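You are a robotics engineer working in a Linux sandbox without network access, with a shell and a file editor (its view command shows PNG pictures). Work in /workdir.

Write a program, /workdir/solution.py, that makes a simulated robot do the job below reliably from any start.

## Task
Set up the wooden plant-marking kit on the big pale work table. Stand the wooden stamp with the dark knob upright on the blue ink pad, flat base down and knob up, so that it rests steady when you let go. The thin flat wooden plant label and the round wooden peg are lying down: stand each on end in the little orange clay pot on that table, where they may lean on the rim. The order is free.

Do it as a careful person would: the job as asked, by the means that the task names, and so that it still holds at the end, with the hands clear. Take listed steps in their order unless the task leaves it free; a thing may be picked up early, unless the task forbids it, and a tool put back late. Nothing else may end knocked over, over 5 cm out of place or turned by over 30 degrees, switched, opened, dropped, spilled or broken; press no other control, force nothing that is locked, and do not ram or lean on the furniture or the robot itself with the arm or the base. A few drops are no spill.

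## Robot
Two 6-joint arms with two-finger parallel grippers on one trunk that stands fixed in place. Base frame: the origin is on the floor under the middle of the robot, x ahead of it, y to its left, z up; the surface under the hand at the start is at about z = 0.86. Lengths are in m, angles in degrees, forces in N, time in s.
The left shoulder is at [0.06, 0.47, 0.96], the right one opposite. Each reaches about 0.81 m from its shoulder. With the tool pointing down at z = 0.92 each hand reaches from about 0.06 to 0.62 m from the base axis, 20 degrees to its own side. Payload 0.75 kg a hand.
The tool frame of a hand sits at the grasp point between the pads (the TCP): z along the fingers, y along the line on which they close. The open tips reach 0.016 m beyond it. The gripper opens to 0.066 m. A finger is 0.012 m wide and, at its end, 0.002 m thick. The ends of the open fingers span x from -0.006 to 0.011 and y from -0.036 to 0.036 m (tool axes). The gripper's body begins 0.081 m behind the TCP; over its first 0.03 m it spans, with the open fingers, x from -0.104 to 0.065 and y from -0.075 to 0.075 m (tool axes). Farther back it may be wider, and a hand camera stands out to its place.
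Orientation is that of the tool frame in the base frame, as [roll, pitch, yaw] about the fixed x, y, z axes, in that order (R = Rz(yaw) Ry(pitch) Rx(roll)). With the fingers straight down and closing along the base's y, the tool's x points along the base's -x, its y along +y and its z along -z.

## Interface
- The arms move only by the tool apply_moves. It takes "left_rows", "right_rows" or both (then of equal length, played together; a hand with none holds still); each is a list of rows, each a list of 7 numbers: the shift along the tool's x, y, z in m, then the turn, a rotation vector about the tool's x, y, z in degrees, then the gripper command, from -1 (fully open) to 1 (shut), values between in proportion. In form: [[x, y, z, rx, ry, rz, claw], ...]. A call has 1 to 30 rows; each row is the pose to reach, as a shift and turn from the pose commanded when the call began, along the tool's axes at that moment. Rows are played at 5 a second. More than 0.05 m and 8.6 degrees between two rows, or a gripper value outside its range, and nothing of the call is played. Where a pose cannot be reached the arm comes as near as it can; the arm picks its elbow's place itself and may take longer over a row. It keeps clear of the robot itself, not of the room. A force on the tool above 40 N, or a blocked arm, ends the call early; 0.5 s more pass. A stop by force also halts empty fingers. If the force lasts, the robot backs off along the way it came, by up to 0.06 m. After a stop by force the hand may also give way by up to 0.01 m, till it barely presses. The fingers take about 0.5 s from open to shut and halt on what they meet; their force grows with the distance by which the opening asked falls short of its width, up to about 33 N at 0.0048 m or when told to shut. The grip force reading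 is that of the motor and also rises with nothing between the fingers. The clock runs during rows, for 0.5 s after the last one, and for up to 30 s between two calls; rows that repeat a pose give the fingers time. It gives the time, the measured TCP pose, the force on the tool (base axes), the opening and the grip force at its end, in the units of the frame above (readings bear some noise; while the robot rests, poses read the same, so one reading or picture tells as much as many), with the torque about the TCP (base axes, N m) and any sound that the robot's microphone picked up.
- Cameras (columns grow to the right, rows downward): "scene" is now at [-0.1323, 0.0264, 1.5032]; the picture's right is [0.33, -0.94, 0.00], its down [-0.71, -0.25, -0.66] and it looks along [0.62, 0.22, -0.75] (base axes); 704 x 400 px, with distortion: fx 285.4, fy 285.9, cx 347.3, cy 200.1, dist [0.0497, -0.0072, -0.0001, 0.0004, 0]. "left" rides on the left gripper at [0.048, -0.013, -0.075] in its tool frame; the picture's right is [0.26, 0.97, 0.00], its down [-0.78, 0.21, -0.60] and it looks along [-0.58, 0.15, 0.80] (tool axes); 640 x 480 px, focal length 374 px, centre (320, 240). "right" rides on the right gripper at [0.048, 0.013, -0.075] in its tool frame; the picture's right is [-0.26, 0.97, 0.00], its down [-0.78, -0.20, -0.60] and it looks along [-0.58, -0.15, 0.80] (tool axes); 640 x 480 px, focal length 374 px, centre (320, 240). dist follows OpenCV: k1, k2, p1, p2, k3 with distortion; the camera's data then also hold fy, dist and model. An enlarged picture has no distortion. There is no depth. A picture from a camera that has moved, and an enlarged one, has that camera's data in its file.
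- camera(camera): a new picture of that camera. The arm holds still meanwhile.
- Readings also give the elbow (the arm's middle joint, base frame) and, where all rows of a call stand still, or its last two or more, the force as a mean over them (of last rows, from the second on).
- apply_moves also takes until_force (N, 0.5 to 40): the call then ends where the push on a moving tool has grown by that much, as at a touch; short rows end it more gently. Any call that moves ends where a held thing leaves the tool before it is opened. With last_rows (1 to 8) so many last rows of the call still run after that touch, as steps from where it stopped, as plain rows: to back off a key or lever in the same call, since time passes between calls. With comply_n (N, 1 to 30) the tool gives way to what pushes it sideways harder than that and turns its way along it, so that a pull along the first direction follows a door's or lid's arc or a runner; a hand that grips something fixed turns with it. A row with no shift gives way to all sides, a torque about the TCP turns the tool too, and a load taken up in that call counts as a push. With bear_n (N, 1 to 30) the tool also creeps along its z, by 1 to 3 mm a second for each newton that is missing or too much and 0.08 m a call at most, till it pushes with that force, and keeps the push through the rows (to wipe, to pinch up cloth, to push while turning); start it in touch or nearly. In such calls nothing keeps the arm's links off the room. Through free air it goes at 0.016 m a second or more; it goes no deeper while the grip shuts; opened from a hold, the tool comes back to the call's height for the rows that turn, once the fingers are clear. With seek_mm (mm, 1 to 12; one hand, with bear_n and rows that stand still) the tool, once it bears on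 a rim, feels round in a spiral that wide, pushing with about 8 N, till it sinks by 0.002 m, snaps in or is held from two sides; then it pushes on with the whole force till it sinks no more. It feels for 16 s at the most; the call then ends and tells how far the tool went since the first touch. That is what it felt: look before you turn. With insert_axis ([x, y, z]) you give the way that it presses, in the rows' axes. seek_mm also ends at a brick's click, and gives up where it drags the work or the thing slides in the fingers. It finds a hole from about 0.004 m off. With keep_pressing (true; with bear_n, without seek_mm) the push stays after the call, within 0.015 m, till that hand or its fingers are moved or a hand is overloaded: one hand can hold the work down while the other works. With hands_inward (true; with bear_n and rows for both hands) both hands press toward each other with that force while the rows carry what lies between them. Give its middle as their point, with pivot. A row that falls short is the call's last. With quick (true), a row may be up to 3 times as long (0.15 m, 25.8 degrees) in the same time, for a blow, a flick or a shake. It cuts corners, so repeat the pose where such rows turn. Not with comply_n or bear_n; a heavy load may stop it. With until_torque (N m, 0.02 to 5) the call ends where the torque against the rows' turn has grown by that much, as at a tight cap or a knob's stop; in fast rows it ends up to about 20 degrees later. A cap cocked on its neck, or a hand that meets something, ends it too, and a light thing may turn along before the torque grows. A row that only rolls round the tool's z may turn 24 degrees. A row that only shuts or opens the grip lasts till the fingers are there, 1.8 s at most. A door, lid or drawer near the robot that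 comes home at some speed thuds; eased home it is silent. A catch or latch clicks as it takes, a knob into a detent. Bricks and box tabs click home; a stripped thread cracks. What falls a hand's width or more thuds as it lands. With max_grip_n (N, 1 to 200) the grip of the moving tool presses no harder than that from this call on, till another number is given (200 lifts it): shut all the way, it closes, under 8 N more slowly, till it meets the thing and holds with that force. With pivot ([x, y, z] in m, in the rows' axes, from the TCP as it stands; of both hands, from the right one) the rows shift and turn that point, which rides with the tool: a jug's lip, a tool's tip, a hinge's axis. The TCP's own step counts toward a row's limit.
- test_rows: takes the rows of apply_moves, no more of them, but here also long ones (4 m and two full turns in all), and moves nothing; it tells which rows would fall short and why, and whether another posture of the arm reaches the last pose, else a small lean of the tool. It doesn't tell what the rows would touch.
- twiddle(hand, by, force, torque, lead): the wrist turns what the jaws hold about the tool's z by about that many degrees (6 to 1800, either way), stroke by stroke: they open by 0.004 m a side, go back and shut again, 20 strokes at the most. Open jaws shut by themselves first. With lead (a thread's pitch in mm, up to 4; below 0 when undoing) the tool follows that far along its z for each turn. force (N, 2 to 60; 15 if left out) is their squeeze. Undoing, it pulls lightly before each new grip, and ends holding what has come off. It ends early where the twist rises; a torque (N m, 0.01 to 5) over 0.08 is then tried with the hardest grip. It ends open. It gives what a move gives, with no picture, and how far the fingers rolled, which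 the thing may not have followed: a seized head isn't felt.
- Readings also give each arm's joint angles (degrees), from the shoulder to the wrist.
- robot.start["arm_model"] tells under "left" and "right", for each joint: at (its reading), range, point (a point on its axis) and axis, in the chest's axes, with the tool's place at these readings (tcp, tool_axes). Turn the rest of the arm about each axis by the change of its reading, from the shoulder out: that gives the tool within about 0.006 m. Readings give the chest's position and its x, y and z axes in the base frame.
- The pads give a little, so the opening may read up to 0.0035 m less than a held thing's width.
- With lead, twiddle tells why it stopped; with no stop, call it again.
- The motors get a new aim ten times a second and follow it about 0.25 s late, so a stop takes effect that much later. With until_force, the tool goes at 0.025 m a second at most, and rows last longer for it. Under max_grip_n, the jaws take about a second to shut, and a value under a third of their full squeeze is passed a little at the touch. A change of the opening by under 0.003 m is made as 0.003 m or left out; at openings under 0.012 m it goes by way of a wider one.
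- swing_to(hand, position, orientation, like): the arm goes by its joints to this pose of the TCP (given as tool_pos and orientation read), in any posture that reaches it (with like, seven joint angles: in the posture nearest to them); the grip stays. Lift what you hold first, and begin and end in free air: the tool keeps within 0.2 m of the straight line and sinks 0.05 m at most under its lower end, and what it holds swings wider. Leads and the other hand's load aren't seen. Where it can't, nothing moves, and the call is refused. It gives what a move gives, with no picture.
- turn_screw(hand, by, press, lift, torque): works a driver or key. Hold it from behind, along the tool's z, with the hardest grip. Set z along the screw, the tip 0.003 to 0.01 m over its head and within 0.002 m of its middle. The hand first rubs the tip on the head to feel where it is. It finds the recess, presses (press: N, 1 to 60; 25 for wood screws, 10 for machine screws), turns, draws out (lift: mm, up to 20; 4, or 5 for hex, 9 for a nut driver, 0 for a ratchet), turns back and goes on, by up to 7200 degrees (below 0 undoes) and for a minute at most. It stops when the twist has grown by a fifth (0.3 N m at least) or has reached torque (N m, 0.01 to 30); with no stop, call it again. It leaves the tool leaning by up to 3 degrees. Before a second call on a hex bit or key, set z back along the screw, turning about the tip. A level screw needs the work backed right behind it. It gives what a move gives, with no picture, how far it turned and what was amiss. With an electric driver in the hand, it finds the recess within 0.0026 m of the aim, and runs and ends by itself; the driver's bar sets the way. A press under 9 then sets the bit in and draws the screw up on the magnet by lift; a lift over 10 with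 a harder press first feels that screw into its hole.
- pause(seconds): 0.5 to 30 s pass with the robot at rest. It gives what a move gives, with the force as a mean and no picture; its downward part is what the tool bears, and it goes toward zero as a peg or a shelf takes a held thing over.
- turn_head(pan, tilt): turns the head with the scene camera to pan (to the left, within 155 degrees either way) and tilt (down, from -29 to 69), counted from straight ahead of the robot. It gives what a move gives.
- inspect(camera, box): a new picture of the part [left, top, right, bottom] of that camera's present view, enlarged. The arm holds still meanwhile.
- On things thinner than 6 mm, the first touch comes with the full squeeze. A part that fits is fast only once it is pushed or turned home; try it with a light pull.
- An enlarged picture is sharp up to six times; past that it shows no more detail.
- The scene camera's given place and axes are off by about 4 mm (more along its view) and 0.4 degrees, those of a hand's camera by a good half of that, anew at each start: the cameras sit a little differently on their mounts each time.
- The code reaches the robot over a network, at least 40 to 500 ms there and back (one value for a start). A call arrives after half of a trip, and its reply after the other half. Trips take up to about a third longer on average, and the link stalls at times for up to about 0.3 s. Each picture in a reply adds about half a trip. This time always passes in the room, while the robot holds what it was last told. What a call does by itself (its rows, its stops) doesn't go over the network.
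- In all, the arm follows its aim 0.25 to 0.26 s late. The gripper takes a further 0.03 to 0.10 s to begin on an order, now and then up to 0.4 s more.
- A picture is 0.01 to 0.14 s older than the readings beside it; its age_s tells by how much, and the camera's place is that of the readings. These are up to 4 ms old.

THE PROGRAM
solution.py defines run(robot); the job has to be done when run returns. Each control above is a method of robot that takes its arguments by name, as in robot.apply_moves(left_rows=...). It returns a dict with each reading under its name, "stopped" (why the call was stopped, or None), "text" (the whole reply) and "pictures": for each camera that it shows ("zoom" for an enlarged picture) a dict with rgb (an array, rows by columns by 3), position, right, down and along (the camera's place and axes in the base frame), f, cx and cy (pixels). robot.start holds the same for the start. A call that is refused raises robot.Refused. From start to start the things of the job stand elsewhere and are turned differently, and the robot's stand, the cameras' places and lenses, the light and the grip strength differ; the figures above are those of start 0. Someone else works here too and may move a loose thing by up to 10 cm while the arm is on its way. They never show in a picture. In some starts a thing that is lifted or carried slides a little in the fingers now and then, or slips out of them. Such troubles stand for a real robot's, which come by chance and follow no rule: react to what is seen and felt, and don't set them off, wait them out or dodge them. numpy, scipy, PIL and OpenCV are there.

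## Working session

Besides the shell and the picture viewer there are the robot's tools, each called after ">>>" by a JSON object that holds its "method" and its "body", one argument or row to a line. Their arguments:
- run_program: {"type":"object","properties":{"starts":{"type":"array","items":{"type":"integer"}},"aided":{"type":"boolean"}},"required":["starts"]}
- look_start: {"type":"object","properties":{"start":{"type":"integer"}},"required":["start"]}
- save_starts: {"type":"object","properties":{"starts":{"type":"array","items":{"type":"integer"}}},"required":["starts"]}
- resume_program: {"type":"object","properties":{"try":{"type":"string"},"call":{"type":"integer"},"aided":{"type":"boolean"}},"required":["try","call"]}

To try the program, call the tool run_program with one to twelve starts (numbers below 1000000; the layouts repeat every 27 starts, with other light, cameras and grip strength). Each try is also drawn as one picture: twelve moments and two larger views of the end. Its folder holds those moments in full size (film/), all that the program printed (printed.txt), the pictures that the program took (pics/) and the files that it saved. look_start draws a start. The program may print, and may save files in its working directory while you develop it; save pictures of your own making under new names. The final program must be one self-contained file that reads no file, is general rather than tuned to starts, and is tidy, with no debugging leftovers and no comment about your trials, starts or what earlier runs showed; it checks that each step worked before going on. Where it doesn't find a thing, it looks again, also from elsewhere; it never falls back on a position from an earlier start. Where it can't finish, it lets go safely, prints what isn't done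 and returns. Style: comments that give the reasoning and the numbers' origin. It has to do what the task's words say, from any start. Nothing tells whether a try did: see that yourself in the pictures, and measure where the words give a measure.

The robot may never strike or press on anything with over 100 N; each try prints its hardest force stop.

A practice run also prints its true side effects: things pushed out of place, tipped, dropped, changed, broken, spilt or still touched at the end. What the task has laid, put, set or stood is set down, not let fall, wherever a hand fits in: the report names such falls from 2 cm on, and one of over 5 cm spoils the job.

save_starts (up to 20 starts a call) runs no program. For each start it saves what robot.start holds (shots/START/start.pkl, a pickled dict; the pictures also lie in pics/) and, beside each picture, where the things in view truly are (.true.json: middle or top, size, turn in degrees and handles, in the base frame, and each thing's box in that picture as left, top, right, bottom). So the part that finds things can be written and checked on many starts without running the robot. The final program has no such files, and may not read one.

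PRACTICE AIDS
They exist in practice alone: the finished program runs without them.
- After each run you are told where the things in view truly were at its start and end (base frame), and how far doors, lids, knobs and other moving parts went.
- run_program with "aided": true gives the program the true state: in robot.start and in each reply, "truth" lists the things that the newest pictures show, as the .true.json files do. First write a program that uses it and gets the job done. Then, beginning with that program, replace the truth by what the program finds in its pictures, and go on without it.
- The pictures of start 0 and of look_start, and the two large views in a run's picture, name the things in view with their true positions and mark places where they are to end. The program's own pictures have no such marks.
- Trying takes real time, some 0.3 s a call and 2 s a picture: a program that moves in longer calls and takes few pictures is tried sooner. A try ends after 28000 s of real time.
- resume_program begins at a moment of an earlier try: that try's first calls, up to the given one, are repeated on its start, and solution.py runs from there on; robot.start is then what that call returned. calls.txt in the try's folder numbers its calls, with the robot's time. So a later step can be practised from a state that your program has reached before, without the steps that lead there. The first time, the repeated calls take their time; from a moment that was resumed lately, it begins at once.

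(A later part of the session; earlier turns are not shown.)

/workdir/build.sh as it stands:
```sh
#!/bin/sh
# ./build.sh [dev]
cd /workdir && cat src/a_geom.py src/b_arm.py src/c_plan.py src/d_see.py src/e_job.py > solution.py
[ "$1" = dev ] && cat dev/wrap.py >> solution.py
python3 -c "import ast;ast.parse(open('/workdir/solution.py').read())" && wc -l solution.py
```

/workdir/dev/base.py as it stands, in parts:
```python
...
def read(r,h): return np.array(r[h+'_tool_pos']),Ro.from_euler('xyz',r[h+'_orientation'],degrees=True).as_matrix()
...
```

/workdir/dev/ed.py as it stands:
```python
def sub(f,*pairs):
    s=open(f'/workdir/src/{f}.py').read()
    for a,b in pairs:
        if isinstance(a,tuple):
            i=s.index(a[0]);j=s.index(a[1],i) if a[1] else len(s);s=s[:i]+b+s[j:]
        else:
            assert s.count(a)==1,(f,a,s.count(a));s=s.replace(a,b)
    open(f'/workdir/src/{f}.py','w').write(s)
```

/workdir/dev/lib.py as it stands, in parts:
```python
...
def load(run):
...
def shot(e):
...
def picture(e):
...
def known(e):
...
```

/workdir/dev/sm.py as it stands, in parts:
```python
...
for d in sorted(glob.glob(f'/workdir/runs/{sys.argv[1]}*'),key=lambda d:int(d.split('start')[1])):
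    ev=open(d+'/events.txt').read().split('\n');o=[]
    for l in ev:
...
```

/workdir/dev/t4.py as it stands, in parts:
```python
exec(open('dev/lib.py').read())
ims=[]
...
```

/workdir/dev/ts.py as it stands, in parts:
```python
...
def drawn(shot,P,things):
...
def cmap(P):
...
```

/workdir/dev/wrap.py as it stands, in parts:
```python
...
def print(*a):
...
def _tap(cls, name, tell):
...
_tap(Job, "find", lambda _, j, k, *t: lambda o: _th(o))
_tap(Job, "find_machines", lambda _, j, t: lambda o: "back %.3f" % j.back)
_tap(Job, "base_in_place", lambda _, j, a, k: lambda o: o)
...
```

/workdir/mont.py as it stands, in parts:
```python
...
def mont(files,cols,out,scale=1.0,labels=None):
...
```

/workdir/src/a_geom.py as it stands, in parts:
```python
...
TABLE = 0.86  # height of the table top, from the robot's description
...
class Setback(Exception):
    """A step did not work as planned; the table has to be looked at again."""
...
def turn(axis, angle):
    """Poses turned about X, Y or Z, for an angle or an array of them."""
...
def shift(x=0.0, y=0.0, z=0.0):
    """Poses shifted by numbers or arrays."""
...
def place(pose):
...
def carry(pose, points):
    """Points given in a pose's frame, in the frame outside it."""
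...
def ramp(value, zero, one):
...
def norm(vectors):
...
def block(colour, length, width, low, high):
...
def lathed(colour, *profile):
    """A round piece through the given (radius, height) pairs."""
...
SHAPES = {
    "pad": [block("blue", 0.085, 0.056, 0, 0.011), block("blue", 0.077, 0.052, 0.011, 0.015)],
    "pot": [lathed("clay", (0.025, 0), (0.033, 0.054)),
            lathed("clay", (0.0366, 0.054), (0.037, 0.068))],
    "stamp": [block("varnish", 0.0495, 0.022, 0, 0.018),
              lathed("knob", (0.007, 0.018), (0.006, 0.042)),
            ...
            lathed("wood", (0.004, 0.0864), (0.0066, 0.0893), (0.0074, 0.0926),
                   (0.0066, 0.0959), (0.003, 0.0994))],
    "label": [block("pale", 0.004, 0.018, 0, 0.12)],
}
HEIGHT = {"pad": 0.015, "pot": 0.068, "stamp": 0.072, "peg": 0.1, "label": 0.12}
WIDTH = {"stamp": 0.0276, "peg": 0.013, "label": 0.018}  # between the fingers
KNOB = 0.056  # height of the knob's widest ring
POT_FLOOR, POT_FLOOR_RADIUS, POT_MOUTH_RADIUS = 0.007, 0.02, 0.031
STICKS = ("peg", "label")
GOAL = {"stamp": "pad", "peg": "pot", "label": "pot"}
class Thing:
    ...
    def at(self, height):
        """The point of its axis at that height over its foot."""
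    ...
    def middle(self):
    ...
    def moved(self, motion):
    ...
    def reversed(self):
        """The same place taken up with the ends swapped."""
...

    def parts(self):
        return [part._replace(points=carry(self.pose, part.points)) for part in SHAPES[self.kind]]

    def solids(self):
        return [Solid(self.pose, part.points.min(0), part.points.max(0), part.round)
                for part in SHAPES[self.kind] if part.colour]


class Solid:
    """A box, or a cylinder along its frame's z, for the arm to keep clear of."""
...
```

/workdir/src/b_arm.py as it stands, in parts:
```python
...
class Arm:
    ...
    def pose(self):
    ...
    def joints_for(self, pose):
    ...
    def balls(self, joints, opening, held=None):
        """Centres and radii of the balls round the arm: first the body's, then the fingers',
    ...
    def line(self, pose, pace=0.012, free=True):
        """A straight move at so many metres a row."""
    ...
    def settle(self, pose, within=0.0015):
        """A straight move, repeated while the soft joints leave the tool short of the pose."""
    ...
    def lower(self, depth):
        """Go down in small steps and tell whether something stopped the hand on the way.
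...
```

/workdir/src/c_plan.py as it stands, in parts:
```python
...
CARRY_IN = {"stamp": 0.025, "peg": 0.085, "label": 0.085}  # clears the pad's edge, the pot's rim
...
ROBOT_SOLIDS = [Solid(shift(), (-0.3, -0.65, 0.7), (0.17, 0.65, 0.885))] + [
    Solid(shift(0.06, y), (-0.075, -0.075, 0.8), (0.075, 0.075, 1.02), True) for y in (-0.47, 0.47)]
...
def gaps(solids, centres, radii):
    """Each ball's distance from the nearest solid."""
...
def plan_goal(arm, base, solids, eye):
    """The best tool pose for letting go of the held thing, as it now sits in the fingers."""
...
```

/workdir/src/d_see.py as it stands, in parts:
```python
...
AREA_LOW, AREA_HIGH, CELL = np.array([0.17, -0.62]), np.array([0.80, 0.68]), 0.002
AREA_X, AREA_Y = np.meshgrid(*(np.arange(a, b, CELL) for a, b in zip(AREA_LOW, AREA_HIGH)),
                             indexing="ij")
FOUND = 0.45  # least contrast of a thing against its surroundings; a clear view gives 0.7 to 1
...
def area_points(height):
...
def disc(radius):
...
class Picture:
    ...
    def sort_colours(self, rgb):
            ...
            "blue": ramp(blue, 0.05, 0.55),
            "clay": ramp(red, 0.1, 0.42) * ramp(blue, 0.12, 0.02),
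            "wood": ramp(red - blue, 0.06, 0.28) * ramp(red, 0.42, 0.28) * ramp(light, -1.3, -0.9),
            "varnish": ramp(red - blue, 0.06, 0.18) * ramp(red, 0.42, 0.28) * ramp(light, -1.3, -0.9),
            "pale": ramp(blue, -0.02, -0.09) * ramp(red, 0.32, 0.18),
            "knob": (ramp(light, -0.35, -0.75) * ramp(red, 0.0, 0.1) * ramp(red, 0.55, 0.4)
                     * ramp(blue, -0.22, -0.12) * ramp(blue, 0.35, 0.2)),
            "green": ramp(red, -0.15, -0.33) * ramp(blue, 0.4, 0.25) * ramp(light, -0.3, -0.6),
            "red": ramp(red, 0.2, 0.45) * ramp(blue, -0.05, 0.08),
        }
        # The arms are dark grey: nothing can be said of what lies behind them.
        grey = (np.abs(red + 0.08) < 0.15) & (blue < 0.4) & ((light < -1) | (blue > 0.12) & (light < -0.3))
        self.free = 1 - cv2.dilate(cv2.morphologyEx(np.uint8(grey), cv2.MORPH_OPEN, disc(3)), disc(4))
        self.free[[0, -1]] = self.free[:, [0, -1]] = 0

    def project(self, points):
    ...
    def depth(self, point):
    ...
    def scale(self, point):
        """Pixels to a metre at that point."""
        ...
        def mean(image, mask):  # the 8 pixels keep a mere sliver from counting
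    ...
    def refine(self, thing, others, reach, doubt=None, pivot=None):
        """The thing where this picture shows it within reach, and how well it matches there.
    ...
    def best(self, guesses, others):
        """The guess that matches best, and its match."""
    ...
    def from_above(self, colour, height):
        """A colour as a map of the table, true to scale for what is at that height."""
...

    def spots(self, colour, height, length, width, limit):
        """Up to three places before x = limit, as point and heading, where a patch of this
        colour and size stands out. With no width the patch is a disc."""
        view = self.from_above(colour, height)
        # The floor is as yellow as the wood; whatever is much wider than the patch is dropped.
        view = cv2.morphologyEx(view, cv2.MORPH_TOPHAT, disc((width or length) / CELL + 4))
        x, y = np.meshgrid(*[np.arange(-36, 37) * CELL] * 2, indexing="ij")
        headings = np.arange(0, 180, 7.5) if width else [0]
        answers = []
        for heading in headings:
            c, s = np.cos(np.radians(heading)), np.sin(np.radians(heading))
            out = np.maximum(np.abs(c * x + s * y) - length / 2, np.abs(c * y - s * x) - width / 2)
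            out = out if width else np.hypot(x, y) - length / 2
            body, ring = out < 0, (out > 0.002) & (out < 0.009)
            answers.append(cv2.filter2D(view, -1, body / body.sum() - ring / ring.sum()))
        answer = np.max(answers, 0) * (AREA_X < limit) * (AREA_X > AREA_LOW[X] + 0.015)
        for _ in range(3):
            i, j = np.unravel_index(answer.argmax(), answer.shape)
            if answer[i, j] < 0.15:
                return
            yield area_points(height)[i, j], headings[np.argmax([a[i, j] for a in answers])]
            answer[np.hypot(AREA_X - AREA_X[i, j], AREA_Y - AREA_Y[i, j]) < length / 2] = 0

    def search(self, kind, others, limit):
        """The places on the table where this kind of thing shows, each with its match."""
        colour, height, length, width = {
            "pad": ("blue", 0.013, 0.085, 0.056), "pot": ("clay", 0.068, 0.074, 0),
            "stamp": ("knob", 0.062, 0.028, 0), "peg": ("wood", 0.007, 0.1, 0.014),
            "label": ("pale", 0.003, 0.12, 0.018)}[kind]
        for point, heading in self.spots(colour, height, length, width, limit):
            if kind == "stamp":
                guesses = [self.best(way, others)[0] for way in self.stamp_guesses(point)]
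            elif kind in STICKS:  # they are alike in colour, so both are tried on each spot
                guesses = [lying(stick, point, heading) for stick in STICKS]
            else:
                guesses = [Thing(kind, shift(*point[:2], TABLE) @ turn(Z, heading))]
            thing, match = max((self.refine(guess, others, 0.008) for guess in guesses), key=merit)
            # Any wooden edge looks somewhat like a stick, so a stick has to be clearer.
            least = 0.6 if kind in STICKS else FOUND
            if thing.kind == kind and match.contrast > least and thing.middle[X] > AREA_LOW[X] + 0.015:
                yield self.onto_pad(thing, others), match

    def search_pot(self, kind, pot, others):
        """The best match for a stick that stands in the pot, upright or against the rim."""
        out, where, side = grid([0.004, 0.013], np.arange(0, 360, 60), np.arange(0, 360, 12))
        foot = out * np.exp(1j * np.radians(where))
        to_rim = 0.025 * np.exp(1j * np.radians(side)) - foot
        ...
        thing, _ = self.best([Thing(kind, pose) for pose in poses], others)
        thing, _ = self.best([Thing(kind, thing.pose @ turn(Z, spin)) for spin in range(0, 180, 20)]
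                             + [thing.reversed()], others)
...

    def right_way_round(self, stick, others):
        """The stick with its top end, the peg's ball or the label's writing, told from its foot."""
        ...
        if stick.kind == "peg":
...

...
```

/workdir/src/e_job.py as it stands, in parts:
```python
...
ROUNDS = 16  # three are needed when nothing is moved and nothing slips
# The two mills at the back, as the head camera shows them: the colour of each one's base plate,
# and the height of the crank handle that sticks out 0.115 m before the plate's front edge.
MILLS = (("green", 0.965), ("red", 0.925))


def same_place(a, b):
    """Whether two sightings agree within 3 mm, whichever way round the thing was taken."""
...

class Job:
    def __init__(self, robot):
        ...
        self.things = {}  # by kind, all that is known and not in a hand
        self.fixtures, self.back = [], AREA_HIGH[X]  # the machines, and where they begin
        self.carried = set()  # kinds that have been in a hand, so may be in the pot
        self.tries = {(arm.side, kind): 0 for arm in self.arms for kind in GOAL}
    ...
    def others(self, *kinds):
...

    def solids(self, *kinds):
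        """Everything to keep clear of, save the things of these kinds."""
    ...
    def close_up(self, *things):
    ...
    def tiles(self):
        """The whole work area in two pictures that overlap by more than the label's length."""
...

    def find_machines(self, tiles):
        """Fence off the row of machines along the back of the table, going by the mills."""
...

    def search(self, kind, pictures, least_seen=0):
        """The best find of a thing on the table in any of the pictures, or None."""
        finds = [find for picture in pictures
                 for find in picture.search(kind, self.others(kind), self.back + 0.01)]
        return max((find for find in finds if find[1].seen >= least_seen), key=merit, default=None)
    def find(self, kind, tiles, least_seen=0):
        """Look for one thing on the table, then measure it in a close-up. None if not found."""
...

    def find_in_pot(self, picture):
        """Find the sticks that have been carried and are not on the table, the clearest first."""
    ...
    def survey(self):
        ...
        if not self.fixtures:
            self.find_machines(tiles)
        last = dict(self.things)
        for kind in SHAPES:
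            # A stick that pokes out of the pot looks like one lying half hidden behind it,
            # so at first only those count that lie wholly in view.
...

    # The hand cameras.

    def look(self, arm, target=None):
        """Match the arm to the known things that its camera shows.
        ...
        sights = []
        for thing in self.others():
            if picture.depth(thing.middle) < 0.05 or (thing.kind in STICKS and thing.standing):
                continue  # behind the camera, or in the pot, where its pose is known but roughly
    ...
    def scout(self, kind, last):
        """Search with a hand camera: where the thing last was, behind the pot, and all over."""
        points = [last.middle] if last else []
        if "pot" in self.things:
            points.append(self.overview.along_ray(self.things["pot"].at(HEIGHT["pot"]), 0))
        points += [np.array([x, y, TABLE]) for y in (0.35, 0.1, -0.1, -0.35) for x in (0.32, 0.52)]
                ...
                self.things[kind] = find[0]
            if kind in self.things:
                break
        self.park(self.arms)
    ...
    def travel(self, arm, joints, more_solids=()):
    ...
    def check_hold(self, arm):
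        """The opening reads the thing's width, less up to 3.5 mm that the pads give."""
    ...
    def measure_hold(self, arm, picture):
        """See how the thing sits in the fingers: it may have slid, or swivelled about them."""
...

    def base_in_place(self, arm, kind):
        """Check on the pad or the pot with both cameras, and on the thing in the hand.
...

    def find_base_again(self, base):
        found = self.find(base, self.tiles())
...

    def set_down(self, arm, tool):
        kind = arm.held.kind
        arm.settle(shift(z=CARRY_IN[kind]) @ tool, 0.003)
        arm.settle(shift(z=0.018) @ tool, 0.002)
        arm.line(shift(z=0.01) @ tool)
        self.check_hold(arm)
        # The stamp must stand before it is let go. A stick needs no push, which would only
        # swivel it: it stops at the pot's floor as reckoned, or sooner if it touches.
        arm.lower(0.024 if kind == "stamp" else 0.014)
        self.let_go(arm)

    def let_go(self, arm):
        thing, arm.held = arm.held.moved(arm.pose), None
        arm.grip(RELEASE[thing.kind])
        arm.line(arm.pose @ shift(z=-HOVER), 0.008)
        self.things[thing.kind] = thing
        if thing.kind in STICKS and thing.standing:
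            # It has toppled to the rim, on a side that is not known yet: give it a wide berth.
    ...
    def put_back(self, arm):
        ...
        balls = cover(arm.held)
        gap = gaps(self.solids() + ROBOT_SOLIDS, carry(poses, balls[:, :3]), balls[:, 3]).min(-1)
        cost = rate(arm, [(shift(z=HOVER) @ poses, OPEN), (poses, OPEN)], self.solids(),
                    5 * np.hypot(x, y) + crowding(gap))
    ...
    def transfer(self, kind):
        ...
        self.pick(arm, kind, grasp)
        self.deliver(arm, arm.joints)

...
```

View /workdir/v/a.png

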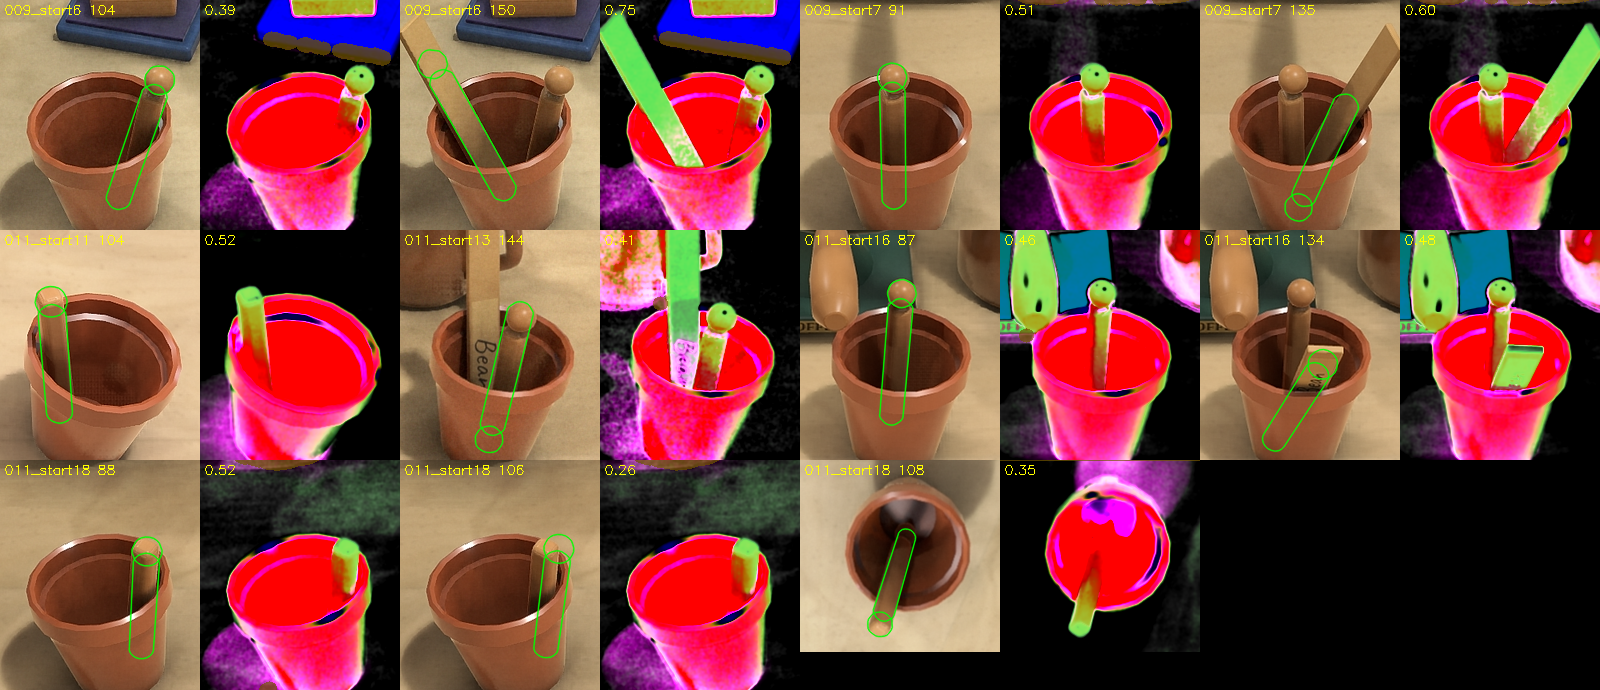

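```bash
cd /workdir; cat > /tmp/a.py <<'E'
exec(open('dev/lib.py').read())
res=[]
for d in sorted(glob.glob('runs/008*')+glob.glob('runs/009*')+glob.glob('runs/011*')):
    L=load(d[5:])
    for l in open(d+'/events.txt'):
        w=l.split()
        if len(w)>4 and w[2]=='look' and w[4]=='stamp':
            n=int(w[0]);e=L[n];P=picture(e);T=known(e);t=T['stamp']
            t2,m=P.refine(t,list(T.values()),.02,np.diag([.02,.02,.02,.01,.01,.01])**2,t.middle)
            u,v=np.int32(P.project(t2.middle));r=int(P.scale(t2.middle)*.06)
            cut=lambda im:cv2.resize(cv2.getRectSubPix(np.ascontiguousarray(im),(2*r,2*r),(float(u),float(v))),(190,190))
            res.append((m.contrast,d[5:]+' %d'%n,cut(drawn(shot(e),P,[t2])),cut(cmap(P))))
res.sort(key=lambda r:r[0]);print(np.array([r[0] for r in res]))
mont([x for r in res[:12] for x in r[2:]],8,'v/a.png',1,[x for r in res[:12] for x in(r[1],'%.2f'%r[0])])
E
python3 /tmp/a.py
```

```text
[0.33 0.46 0.47 0.48 0.48 0.49 0.51 0.51 0.51 0.52 0.52 0.53 0.53 0.54 0.55 0.55 0.56 0.56 0.56 0.57 0.6  0.61 0.62 0.62 0.62 0.62 0.63 0.64 0.65 0.66 0.66 0.66 0.66 0.66 0.66 0.66 0.67 0.67 0.68
 0.68 0.68 0.68 0.69 0.69 0.69 0.69 0.69 0.69 0.69 0.7  0.7  0.7  0.7  0.7  0.71 0.71 0.71 0.71 0.71 0.71 0.72 0.73 0.73 0.73 0.73 0.73 0.74 0.74 0.74 0.74 0.74 0.74 0.74 0.74 0.74 0.75 0.75 0.75
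 0.75 0.75 0.75 0.75 0.75 0.75 0.76 0.76 0.76 0.76 0.76 0.76 0.76 0.76 0.76 0.76 0.77 0.77 0.77 0.77 0.77 0.77 0.78 0.78 0.78 0.78 0.79 0.79 0.79 0.79 0.8  0.8  0.8  0.81 0.81 0.81 0.82 0.82 0.82
 0.82 0.82 0.82 0.83 0.83 0.83 0.83 0.84 0.84 0.86 0.87 0.87 0.88]
```

View /workdir/v/a.png

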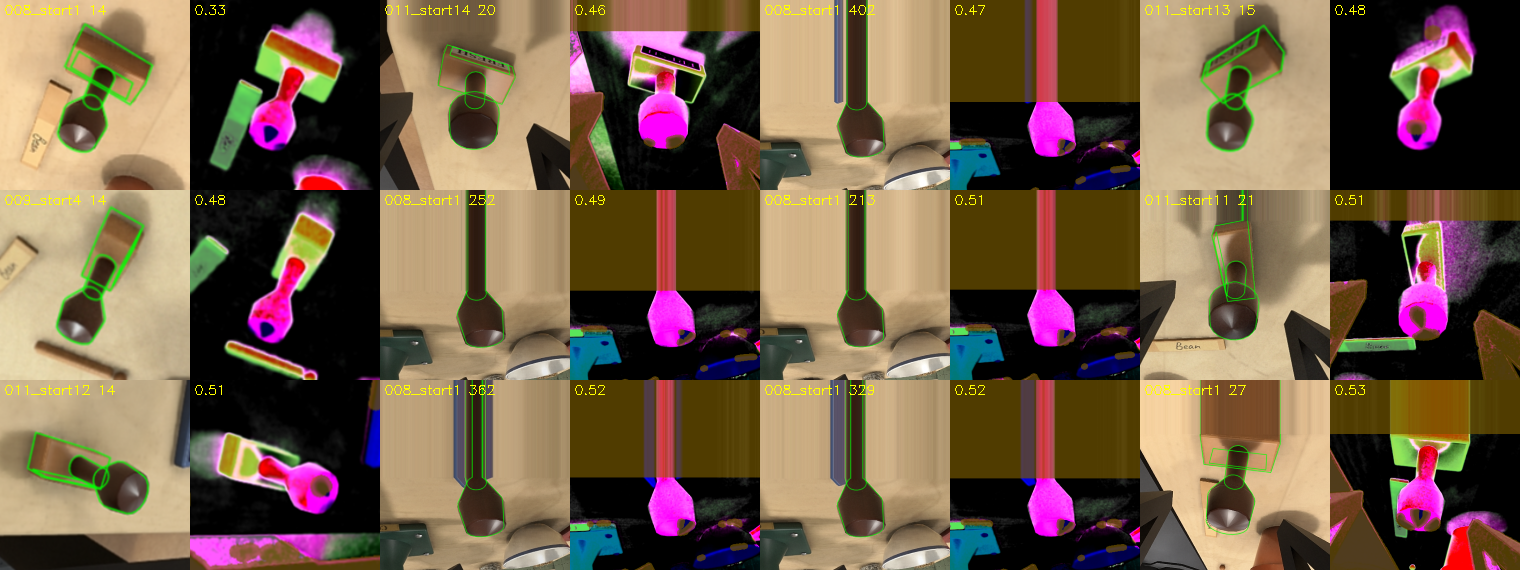

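```bash
cd /workdir; sed -n 1,5p dev/ts.py; sed -n 19,60p dev/ts.py; cat > /tmp/a.py <<'E'
exec(open('dev/lib.py').read())
ims=[];lab=[]
for r in ('011_start16','011_start14','011_start13','011_start18','009_start6','011_start10'):
    L=load(r);ts=[e for e in L.values() if e['name']=='inspect'][:2];tiles=[picture(e) for e in ts]
    prof=[]
    for P in tiles:
        P.colours['l']=np.float32(np.abs(P.light)<.3);prof.append(P.from_above('l',0))
    v=np.max(prof,0);print(r,np.round(v[:50:2,100:-100].mean(1),1))
L=load('011_start16');e=L[134];P=picture(e)
im=shot(e)['rgb'][:,:,::-1].copy()
off=known(e)['pot'].at(0)-[.56,-.071,.86];print(off*1000)
h=lathed('',(.007,-.038),(.012,-.02),(.0125,0),(.008,.03),(.006,.04))
pts=carry(shift(*np.array([.573,-.04,.965])+off)@turn(X,0)@turn(Y,90),h.points)+[0,.0056,0]
cv2.polylines(im,[np.int32(cv2.convexHull(np.float32(P.project(pts))))],True,(255,0,255),1)
mont([im[:250,150:450],cmap(P)[:250,150:450]],2,'v/a.png',2.5)
E
python3 /tmp/a.py
```

```text
import sys,json,glob,pickle,time
sys.path.insert(0,'.');from mont import mont
src=''.join(open(f'src/{f}.py').read() for f in('a_geom','b_arm','c_plan','d_see'));exec(src)
np.set_printoptions(precision=2,suppress=True,linewidth=200)
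exec(open('dev/tp.py').read().split('\n',3)[3].split('if __name__')[0])
if __name__=='__main__':
  ims=[]
  for s in [0,17,23,9]:
    log=pickle.load(open(f'runs/005_start{s}/log.pkl','rb'));W={NAMES[n]:true_thing(t) for n,t in log[-1]['truth'].items() if n in NAMES}
    t0=time.time();PP=[Picture(log[k]['pic']) for k in(1,2)];F={};o=[]
    for k in('pad','pot','stamp','peg','label'):
        f=[x for x in(P.search(k,list(F.values()),.66) for P in PP) if x]
        if not f:o.append(k+' none');continue
        t,m=max(f,key=lambda f:f[1].contrast*f[1].seen**.5);F[k]=t
        o.append('%s %s %.0f c%.2f'%(k,((t.middle-W[k].middle)*1000).round(1)[:2],(head(t)-head(W[k])+90)%180-90,m.contrast))
    print(s,' | '.join(o),'%.1fs'%(time.time()-t0))
    if s in(0,23):
        ims+=[drawn(log[1]['pic'],PP[0],F.values()),cmap(PP[0]),cmap(PP[1])]
        ims+=[np.ascontiguousarray(log[5]['pic']['rgb'][:400,:,::-1]),cmap(Picture(log[5]['pic']))[:400],cmap(Picture(log[10]['pic']))[:400]]
  mont(ims,3,'v/a.png',.8)
011_start16 [0.  0.  0.  0.  0.  0.2 1.  1.  1.  1.  1.  1.  1.  1.  1.  1.  1.  1.  1.  1.  1.  1.  1.  1.  1. ]
011_start14 [0.3 0.3 0.3 0.3 0.3 0.3 0.3 0.3 0.3 0.2 0.3 0.3 0.3 0.2 0.2 0.2 0.2 0.2 0.5 1.  1.  1.  1.  1.  1. ]
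011_start13 [0. 0. 0. 0. 0. 1. 1. 1. 1. 1. 1. 1. 1. 1. 1. 1. 1. 1. 1. 1. 1. 1. 1. 1. 1.]
011_start18 [0.  0.  0.  0.  0.  0.8 1.  1.  1.  1.  1.  1.  1.  1.  1.  1.  1.  1.  1.  1.  1.  1.  1.  1.  1. ]
009_start6 [0.  0.  0.  0.  0.  0.  0.  0.  0.  0.  0.  0.  0.  0.  0.  0.  0.  0.  0.9 1.  1.  1.  1.  1.  1. ]
011_start10 [0.  0.  0.  0.  0.  0.  0.3 1.  1.  1.  1.  1.  1.  1.  1.  1.  1.  1.  1.  1.  1.  1.  1.  1.  1. ]
[-11.27   1.32   0.  ]
```

View /workdir/v/a.png

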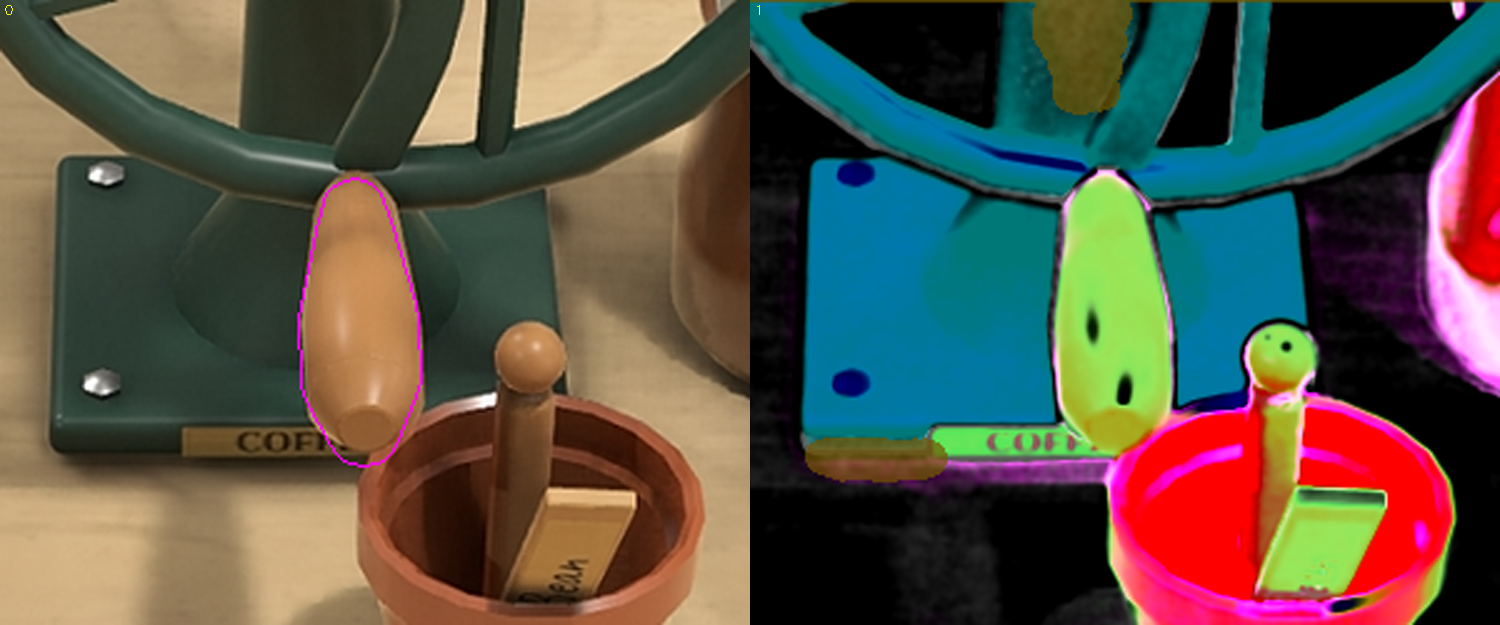

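```bash
cd /workdir; cat > /tmp/e.py <<'E'
exec(open('dev/ed.py').read())
sub('a_geom',
('''    "label": [block("pale", 0.004, 0.018, 0, 0.12)],
}
HEIGHT = {"pad": 0.015, "pot": 0.068, "stamp": 0.072, "peg": 0.1, "label": 0.12}
''','''    "label": [block("pale", 0.004, 0.018, 0, 0.12)],
    # No part of the kit: a mill's crank handle, from its free end.
    "handle": [lathed("wood", (0.006, 0), (0.012, 0.015), (0.0125, 0.035), (0.007, 0.076))],
}
HEIGHT = {kind: max(part.points[:, Z].max() for part in parts) for kind, parts in SHAPES.items()}
KIT = ("pad", "pot", "stamp", "peg", "label")
'''),
('(0.003, 0.0994))]','(0.002, 0.1))]'),
('POT_FLOOR, POT_FLOOR_RADIUS, POT_MOUTH_RADIUS = 0.007, 0.02, 0.031','POT_FLOOR, POT_MOUTH_RADIUS = 0.007, 0.031'),
(('    def parts(self):','    def solids'),
'''    def parts(self):
        """Its pieces as they show: deep in the pot a stick has the clay's colour, so is cut off."""
        parts = [part._replace(points=carry(self.pose, part.points)) for part in SHAPES[self.kind]]
        if self.kind in STICKS and self.standing:
            for _, _, points in parts:
                points += np.maximum(TABLE + 0.05 - points[:, Z:], 0) * self.pose[:3, Z] / self.pose[Z, Z]
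        return parts

'''))
sub('d_see',
('''            "red": ramp(red, 0.2, 0.45) * ramp(blue, -0.05, 0.08),
''','''            "red": ramp(red, 0.2, 0.45) * ramp(blue, -0.05, 0.08),
            "table": ramp(np.abs(light), 0.5, 0.3),
'''),
('''    def spots(self, colour, height, length, width, limit):
        """Up to three places before x = limit, as point and heading, where a patch of this
        colour and size stands out. With no width the patch is a disc."""''',
'''    def spots(self, colour, height, length, width, limits):
        """Up to three places with x within the limits, as point and heading, where a patch of
        this colour and size stands out. With no width the patch is a disc."""'''),
('(AREA_X < limit) * (AREA_X > AREA_LOW[X] + 0.015)','(AREA_X > limits[0]) * (AREA_X < limits[1])'),
('def search(self, kind, others, limit):','def search(self, kind, others, limits):'),
('width, limit):\n            if kind == "stamp"','width, limits):\n            if kind == "stamp"'),
('thing.middle[X] > AREA_LOW[X] + 0.015:','thing.middle[X] > limits[0]:'),
(('        thing, _ = self.best([Thing(kind, thing.pose @ turn(Z, spin))','    def right_way_round'),
'''        rough = self.best([Thing(kind, thing.pose @ turn(Z, spin)) for spin in range(0, 180, 20)]
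                          + [thing.reversed()], others)
        doubt = np.diag([0.05, 0.05, 0.05, 0.003, 0.003, 0.001]) ** 2
        return max(rough, self.refine(rough[0], others, 0.002, doubt, thing.at(0)), key=merit)

'''))
sub('e_job',
(('# The two mills at the back','def same_place'),
'''# The two mills at the back, as the head camera shows them: the colour of each one's base plate,
# and the height of the crank handle that sticks out 0.12 m before the plate's front edge.
MILLS = (("green", 0.965), ("red", 0.925))


'''),
('''        self.fixtures, self.back = [], AREA_HIGH[X]  # the machines, and where they begin
''','''        self.fixtures = []  # solids round the machines
        self.front = self.back = None  # x of the table's edge, and of the nearest machines
'''),
(('    def find_machines','    def search'),
'''    def find_bounds(self, tiles):
        """Find the table's front edge, and fence off the row of machines along its back."""
        def from_above(colour, height):
            return np.max([tile.from_above(colour, height) for tile in tiles], 0)

        # The table's front face looks like a label, so nothing is looked for before the edge.
        bright = from_above("table", 0)[:, np.abs(AREA_Y[0]) < 0.4].mean(1) > 0.7
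        self.front = AREA_X[bright.argmax(), 0]
        x, y = np.meshgrid(*[np.arange(-36, 37) * CELL] * 2, indexing="ij")
        # The front strip of a base plate, 0.11 m wide, with bare table before and beside it.
        plate = (x >= 0) & (x < 0.024) & (np.abs(y) < 0.055)
        bare = (x > -0.024) & (x < 0.024) & (np.abs(y) < 0.07) & ~plate
        fronts, fixtures = [], []
        for colour, height in MILLS:
            answer = cv2.filter2D(from_above(colour, 0.006), -1, plate / plate.sum() - bare / bare.sum())
            if answer.max() < 0.25:
                raise Setback(f"the {colour} mill is not in sight")
            fronts.append(area_points(0).reshape(-1, 3)[answer.argmax()])
            # A plate may be half hidden, so its handle is then measured by itself.
            handle = Thing("handle", shift(*fronts[-1][:2] - [0.12, 0], height) @ turn(Y, 90))
            doubt = np.diag([0, 0, 0, 0.01, 0.02, 0]) ** 2
            found, match = self.close_up(handle).refine(handle, [], 0.035, doubt, handle.middle)
            radius, handle = (0.014, found) if match.contrast > FOUND else (0.03, handle)
            fixtures.append(Solid(handle.pose, (-radius, -radius, 0), (radius, radius, 0.12), True))
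        # Wheel and cranks stand 0.032 m before the plates; further right, a press 0.06 m.
        self.back, right = np.mean(fronts, 0)[X] - 0.032, fronts[0][Y] - 0.2
        self.fixtures = fixtures + [Solid(shift(), (self.back, right, 0), (2, 2, 2)),
                                    Solid(shift(), (self.back - 0.03, -2, 0), (2, right, 2))]

'''),
('picture.search(kind, self.others(kind), self.back + 0.01)]','picture.search(kind, self.others(kind), (self.front, self.back + 0.01))]'),
('self.find_machines(tiles)','self.find_bounds(tiles)'),
('''        for kind in SHAPES:
            # A stick''','''        for kind in KIT:
            # A stick'''),
('''        for kind in SHAPES:
            if kind not in''','''        for kind in KIT:
            if kind not in'''),
('''        for thing in self.others():
            if picture.depth(thing.middle) < 0.05 or''','''        for thing in sorted(self.others(), key=lambda thing: thing.kind != target):
            if picture.depth(thing.middle) < 0.05 or'''),
(('    def base_in_place','    def find_base_again'),
'''    def base_in_place(self, arm, picture):
        """Whether the head camera shows the pad or pot where it was. None if it is hidden."""
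        base = self.things[GOAL[arm.held.kind]]
        found, match = picture.refine(base, self.others() + [arm.held.moved(arm.pose)], 0.01)
        if match.contrast > FOUND:
            return bool(norm(found.middle - base.middle) < 0.006)
        return False if match.seen > 0.4 else None

    def deliver(self, arm):
        """Carry the held thing to its base and set it down."""
        kind, waiting, just_found = arm.held.kind, arm.joints, False
        for _ in range(7):
            base = self.things[GOAL[kind]]
            cost, tool = plan_goal(arm, base, self.solids(base.kind), place(self.overview.camera))
            if not np.isfinite(cost):
                break
            self.travel(arm, arm.joints_for(shift(z=CARRY_IN[kind]) @ tool))
            self.check_hold(arm)
            planned = arm.held.moved(tool)
            seen_by_hand = base.kind in self.look(arm, base.kind)[1]
            picture = self.close_up(base, arm.held.moved(arm.pose))
            in_place = self.base_in_place(arm, picture)
            if in_place or (in_place is None and (seen_by_hand or just_found)):
                self.measure_hold(arm, picture)
                now = arm.held.moved(tool)
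                if norm(now.at(0) - planned.at(0)) > 0.015 or abs(now.lean - planned.lean) > 6:
                    continue  # it sits so differently in the fingers that the plan is void
                if self.set_down(arm, shift(*planned.at(0) - now.at(0)) @ tool):
                    return
            self.travel(arm, waiting)
            self.check_hold(arm)
            self.find_base_again(base.kind)
            just_found = True
        raise Setback(f"the {kind} cannot be brought to the {GOAL[kind]}")

'''),
(('    def set_down','    def let_go'),
'''    def set_down(self, arm, tool):
        """Lower the held thing and let go, unless its base has gone at the last moment."""
        kind = arm.held.kind
        arm.settle(shift(z=CARRY_IN[kind]) @ tool, 0.003)
        arm.settle(shift(z=0.018) @ tool, 0.002)
        arm.line(shift(z=0.01) @ tool)
        self.check_hold(arm)
        if self.base_in_place(arm, self.close_up(self.things[GOAL[kind]])) is False:
            arm.line(shift(z=CARRY_IN[kind]) @ tool)
            return False
        # The stamp must stand before it is let go. A stick needs no push, which would only
        # swivel it: it stops at the pot's floor as reckoned, or sooner if it touches.
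        arm.lower(0.024 if kind == "stamp" else 0.014)
        self.let_go(arm)
        return True

'''),
('self.deliver(arm, arm.joints)','self.deliver(arm)'),
('''        gap = gaps(self.solids() + ROBOT_SOLIDS, carry(poses, balls[:, :3]), balls[:, 3]).min(-1)
''','''        off_table = Solid(shift(), (-2, -2, 0), (self.front, 2, 2))
        gap = gaps(self.solids() + [off_table], carry(poses, balls[:, :3]), balls[:, 3]).min(-1)
'''))
s=open('dev/wrap.py').read()
s=s.replace('_tap(Job, "find_machines", lambda _, j, t: lambda o: "back %.3f" % j.back)','_tap(Job, "find_bounds", lambda _, j, t: lambda o: "front %.3f back %.3f %s" % (j.front, j.back, [(place(np.linalg.inv(s.inward)) * 1000, s.half[0]) for s in j.fixtures[:2]]))')
open('dev/wrap.py','w').write(s)
E
python3 /tmp/e.py; cat > /tmp/a.py <<'E'
exec(open('dev/lib.py').read())
for d in sorted(glob.glob('runs/009*')+glob.glob('runs/011*')):
    L=load(d[5:]);ts=[e for e in L.values() if e['name']=='inspect'][:2];tiles=[picture(e) for e in ts]
    J=Job.__new__(Job);J.close_up=lambda h:tiles[int(h.middle[1]>0.03)];J.find_bounds(tiles)
    tr={}
    for e in L.values():
        for t in e['rep'].get('truth',[]):tr.setdefault(t['name'],t)
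    off=known(ts[0] and [e for e in L.values() if 'things' in e and len(e['things'])==5][0])['pot'].middle-tr['seedling pot']['centre']
    o=[]
    for s,n in zip(J.fixtures,('coffee mill crank','grain mill crank')):
        o+=[((place(np.linalg.inv(s.inward))-off-[.022,0,0]-tr[n]['handles'][0])*1000).round(),s.half[0]] if n in tr else []
    # in-pot
    e=[e for e in L.values() if e['name']=='inspect'][-1];P=picture(e);J.things={k:t for k,t in known(e).items() if k not in STICKS};J.carried=set(STICKS)
    c=[]
    for k in('label','peg'):
        t,m=P.search_pot(k,J.things['pot'],J.others());J.things[k]=t;c.append(m.contrast)
    n=[int(l.split()[0]) for l in open(d+'/events.txt') if 'search_pot' in l][0];P=picture(L[n]);J.things={k:t for k,t in known(L[n]).items() if k not in STICKS}
    c.append(P.search_pot('label',J.things['pot'],J.others())[1].contrast)
    for k in('peg','label'):
        t,m=P.search_pot(k,J.things['pot'],J.others());J.things[k]=t;c.append(m.contrast)
    P=[picture(e) for e in L.values() if e['name']=='inspect'][3];J.things={k:t for k,t in known(L[n]).items() if k in('pot',)}
    c+=[P.search_pot(k,J.things['pot'],J.others())[1].contrast for k in STICKS]
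    print(d[5:],'%.3f %.3f'%(J.front,J.back),*o,np.array(c))
E
python3 /tmp/a.py
```

```text
009_start4 0.198 0.629 [ 2. -0.  0.] 0.014 [5. 2. 0.] 0.014 [0.91 0.67 0.42 0.68 0.01 0.03 0.02]
009_start5 0.204 0.630 [0. 1. 0.] 0.014 [ 3. -0.  0.] 0.014 [0.72 0.53 0.21 0.62 0.02 0.02 0.01]
009_start6 0.242 0.664 [-2.  1.  0.] 0.014 [ 1. -4.  0.] 0.014 [0.72 0.92 0.29 0.42 0.1  0.01 0.04]
009_start7 0.200 0.633 [ 4. -1.  0.] 0.014 [9. 3. 0.] 0.014 [0.79 0.57 0.27 0.57 0.22 0.04 0.1 ]
009_start8 0.198 0.630 [ 4. -2.  0.] 0.014 [ 7. -0.  0.] 0.014 [0.76 0.73 0.44 0.72 0.02 0.02 0.03]
009_start9 0.198 0.635 [5. 1. 0.] 0.014 [10.  8.  0.] 0.014 [0.85 0.67 0.28 0.59 0.01 0.05 0.01]
011_start10 0.196 0.628 [5. 0. 0.] 0.014 [9. 3. 0.] 0.014 [0.81 0.7  0.28 0.69 0.04 0.02 0.03]
011_start11 0.200 0.630 [ 1. -0.  0.] 0.014 [ 5. -0.  0.] 0.014 [0.73 0.79 0.21 0.55 0.   0.06 0.  ]
011_start12 0.242 0.663 [-2.  0.  0.] 0.014 [ 2. -8.  0.] 0.014 [0.8  0.86 0.28 0.61 0.06 0.02 0.1 ]
011_start13 0.190 0.617 [3. 0. 0.] 0.014 [6. 1. 0.] 0.014 [0.66 0.5  0.22 0.57 0.14 0.06 0.13]
011_start14 0.244 0.674 [ 3. -1.  0.] 0.014 [5. 1. 0.] 0.014 [0.83 0.67 0.23 0.65 0.14 0.03 0.06]
011_start15 0.200 0.629 [ 6. -2.  0.] 0.014 [5. 1. 0.] 0.014 [0.79 0.89 0.38 0.64 0.14 0.   0.1 ]
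011_start16 0.192 0.615 [1. 0. 0.] 0.014 [ 1. -4.  0.] 0.014 [0.75 0.55 0.33 0.54 0.28 0.16 0.38]
011_start18 0.190 0.611 [0. 2. 0.] 0.014 [ 2. -3.  0.] 0.014 [0.73 0.49 0.15 0.48 0.23 0.02 0.08]
```

```bash
cd /workdir; cat > /tmp/e.py <<'E'
exec(open('dev/ed.py').read())
sub('e_job',
(('    def find_in_pot','    # The hand cameras.'),
'''    def find_in_pot(self, kinds, picture):
        """Find these sticks in the pot, the clearest first, since it may hide the other."""
        while kinds := [kind for kind in kinds if kind not in self.things]:
            thing, match = max((picture.search_pot(kind, self.things["pot"], self.others())
                                for kind in kinds), key=lambda find: find[1].contrast)
            if match.contrast < FOUND * 0.8:
                return
            self.things[thing.kind] = thing

    def survey(self):
        """Find all five things anew, with a hand camera where the head camera fails."""
        tiles = self.tiles()
        if not self.fixtures:
            self.find_bounds(tiles)
        last = dict(self.things)
        for kind in KIT:
            self.things[kind] = self.find(kind, tiles, WHOLE * (kind in STICKS))
            if self.things[kind] is None:
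                del self.things[kind]
        potted = [kind for kind in STICKS if kind in last and last[kind].standing]
        if potted and "pot" in self.things:
            self.find_in_pot(potted, self.close_up(Thing("label", self.things["pot"].pose)))
        for kind in (kind for kind in KIT if kind not in self.things):
            glimpse = self.find(kind, tiles)
            if glimpse and kind not in self.carried:
                self.things[kind] = glimpse
            else:
                self.scout(kind, glimpse or last.get(kind))

'''),
('''MILLS = (("green", 0.965), ("red", 0.925))
''','''MILLS = (("green", 0.965), ("red", 0.925))
# A stick that pokes out of the pot looks like one that lies half hidden behind it,
# so it is surely on the table only where this share of it is in view.
WHOLE = 0.85
'''),
(('            if "pot" in self.things:\n                self.find_in_pot(picture)','            if kind in self.things:\n                break'),
'''            if find := self.search(kind, [picture], WHOLE):
                self.things[kind] = find[0]
            elif kind in STICKS and kind in self.carried and "pot" in self.things:
                self.find_in_pot([kind], picture)
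'''))
E
python3 /tmp/e.py; ./build.sh dev
```

```text
1465 solution.py
```

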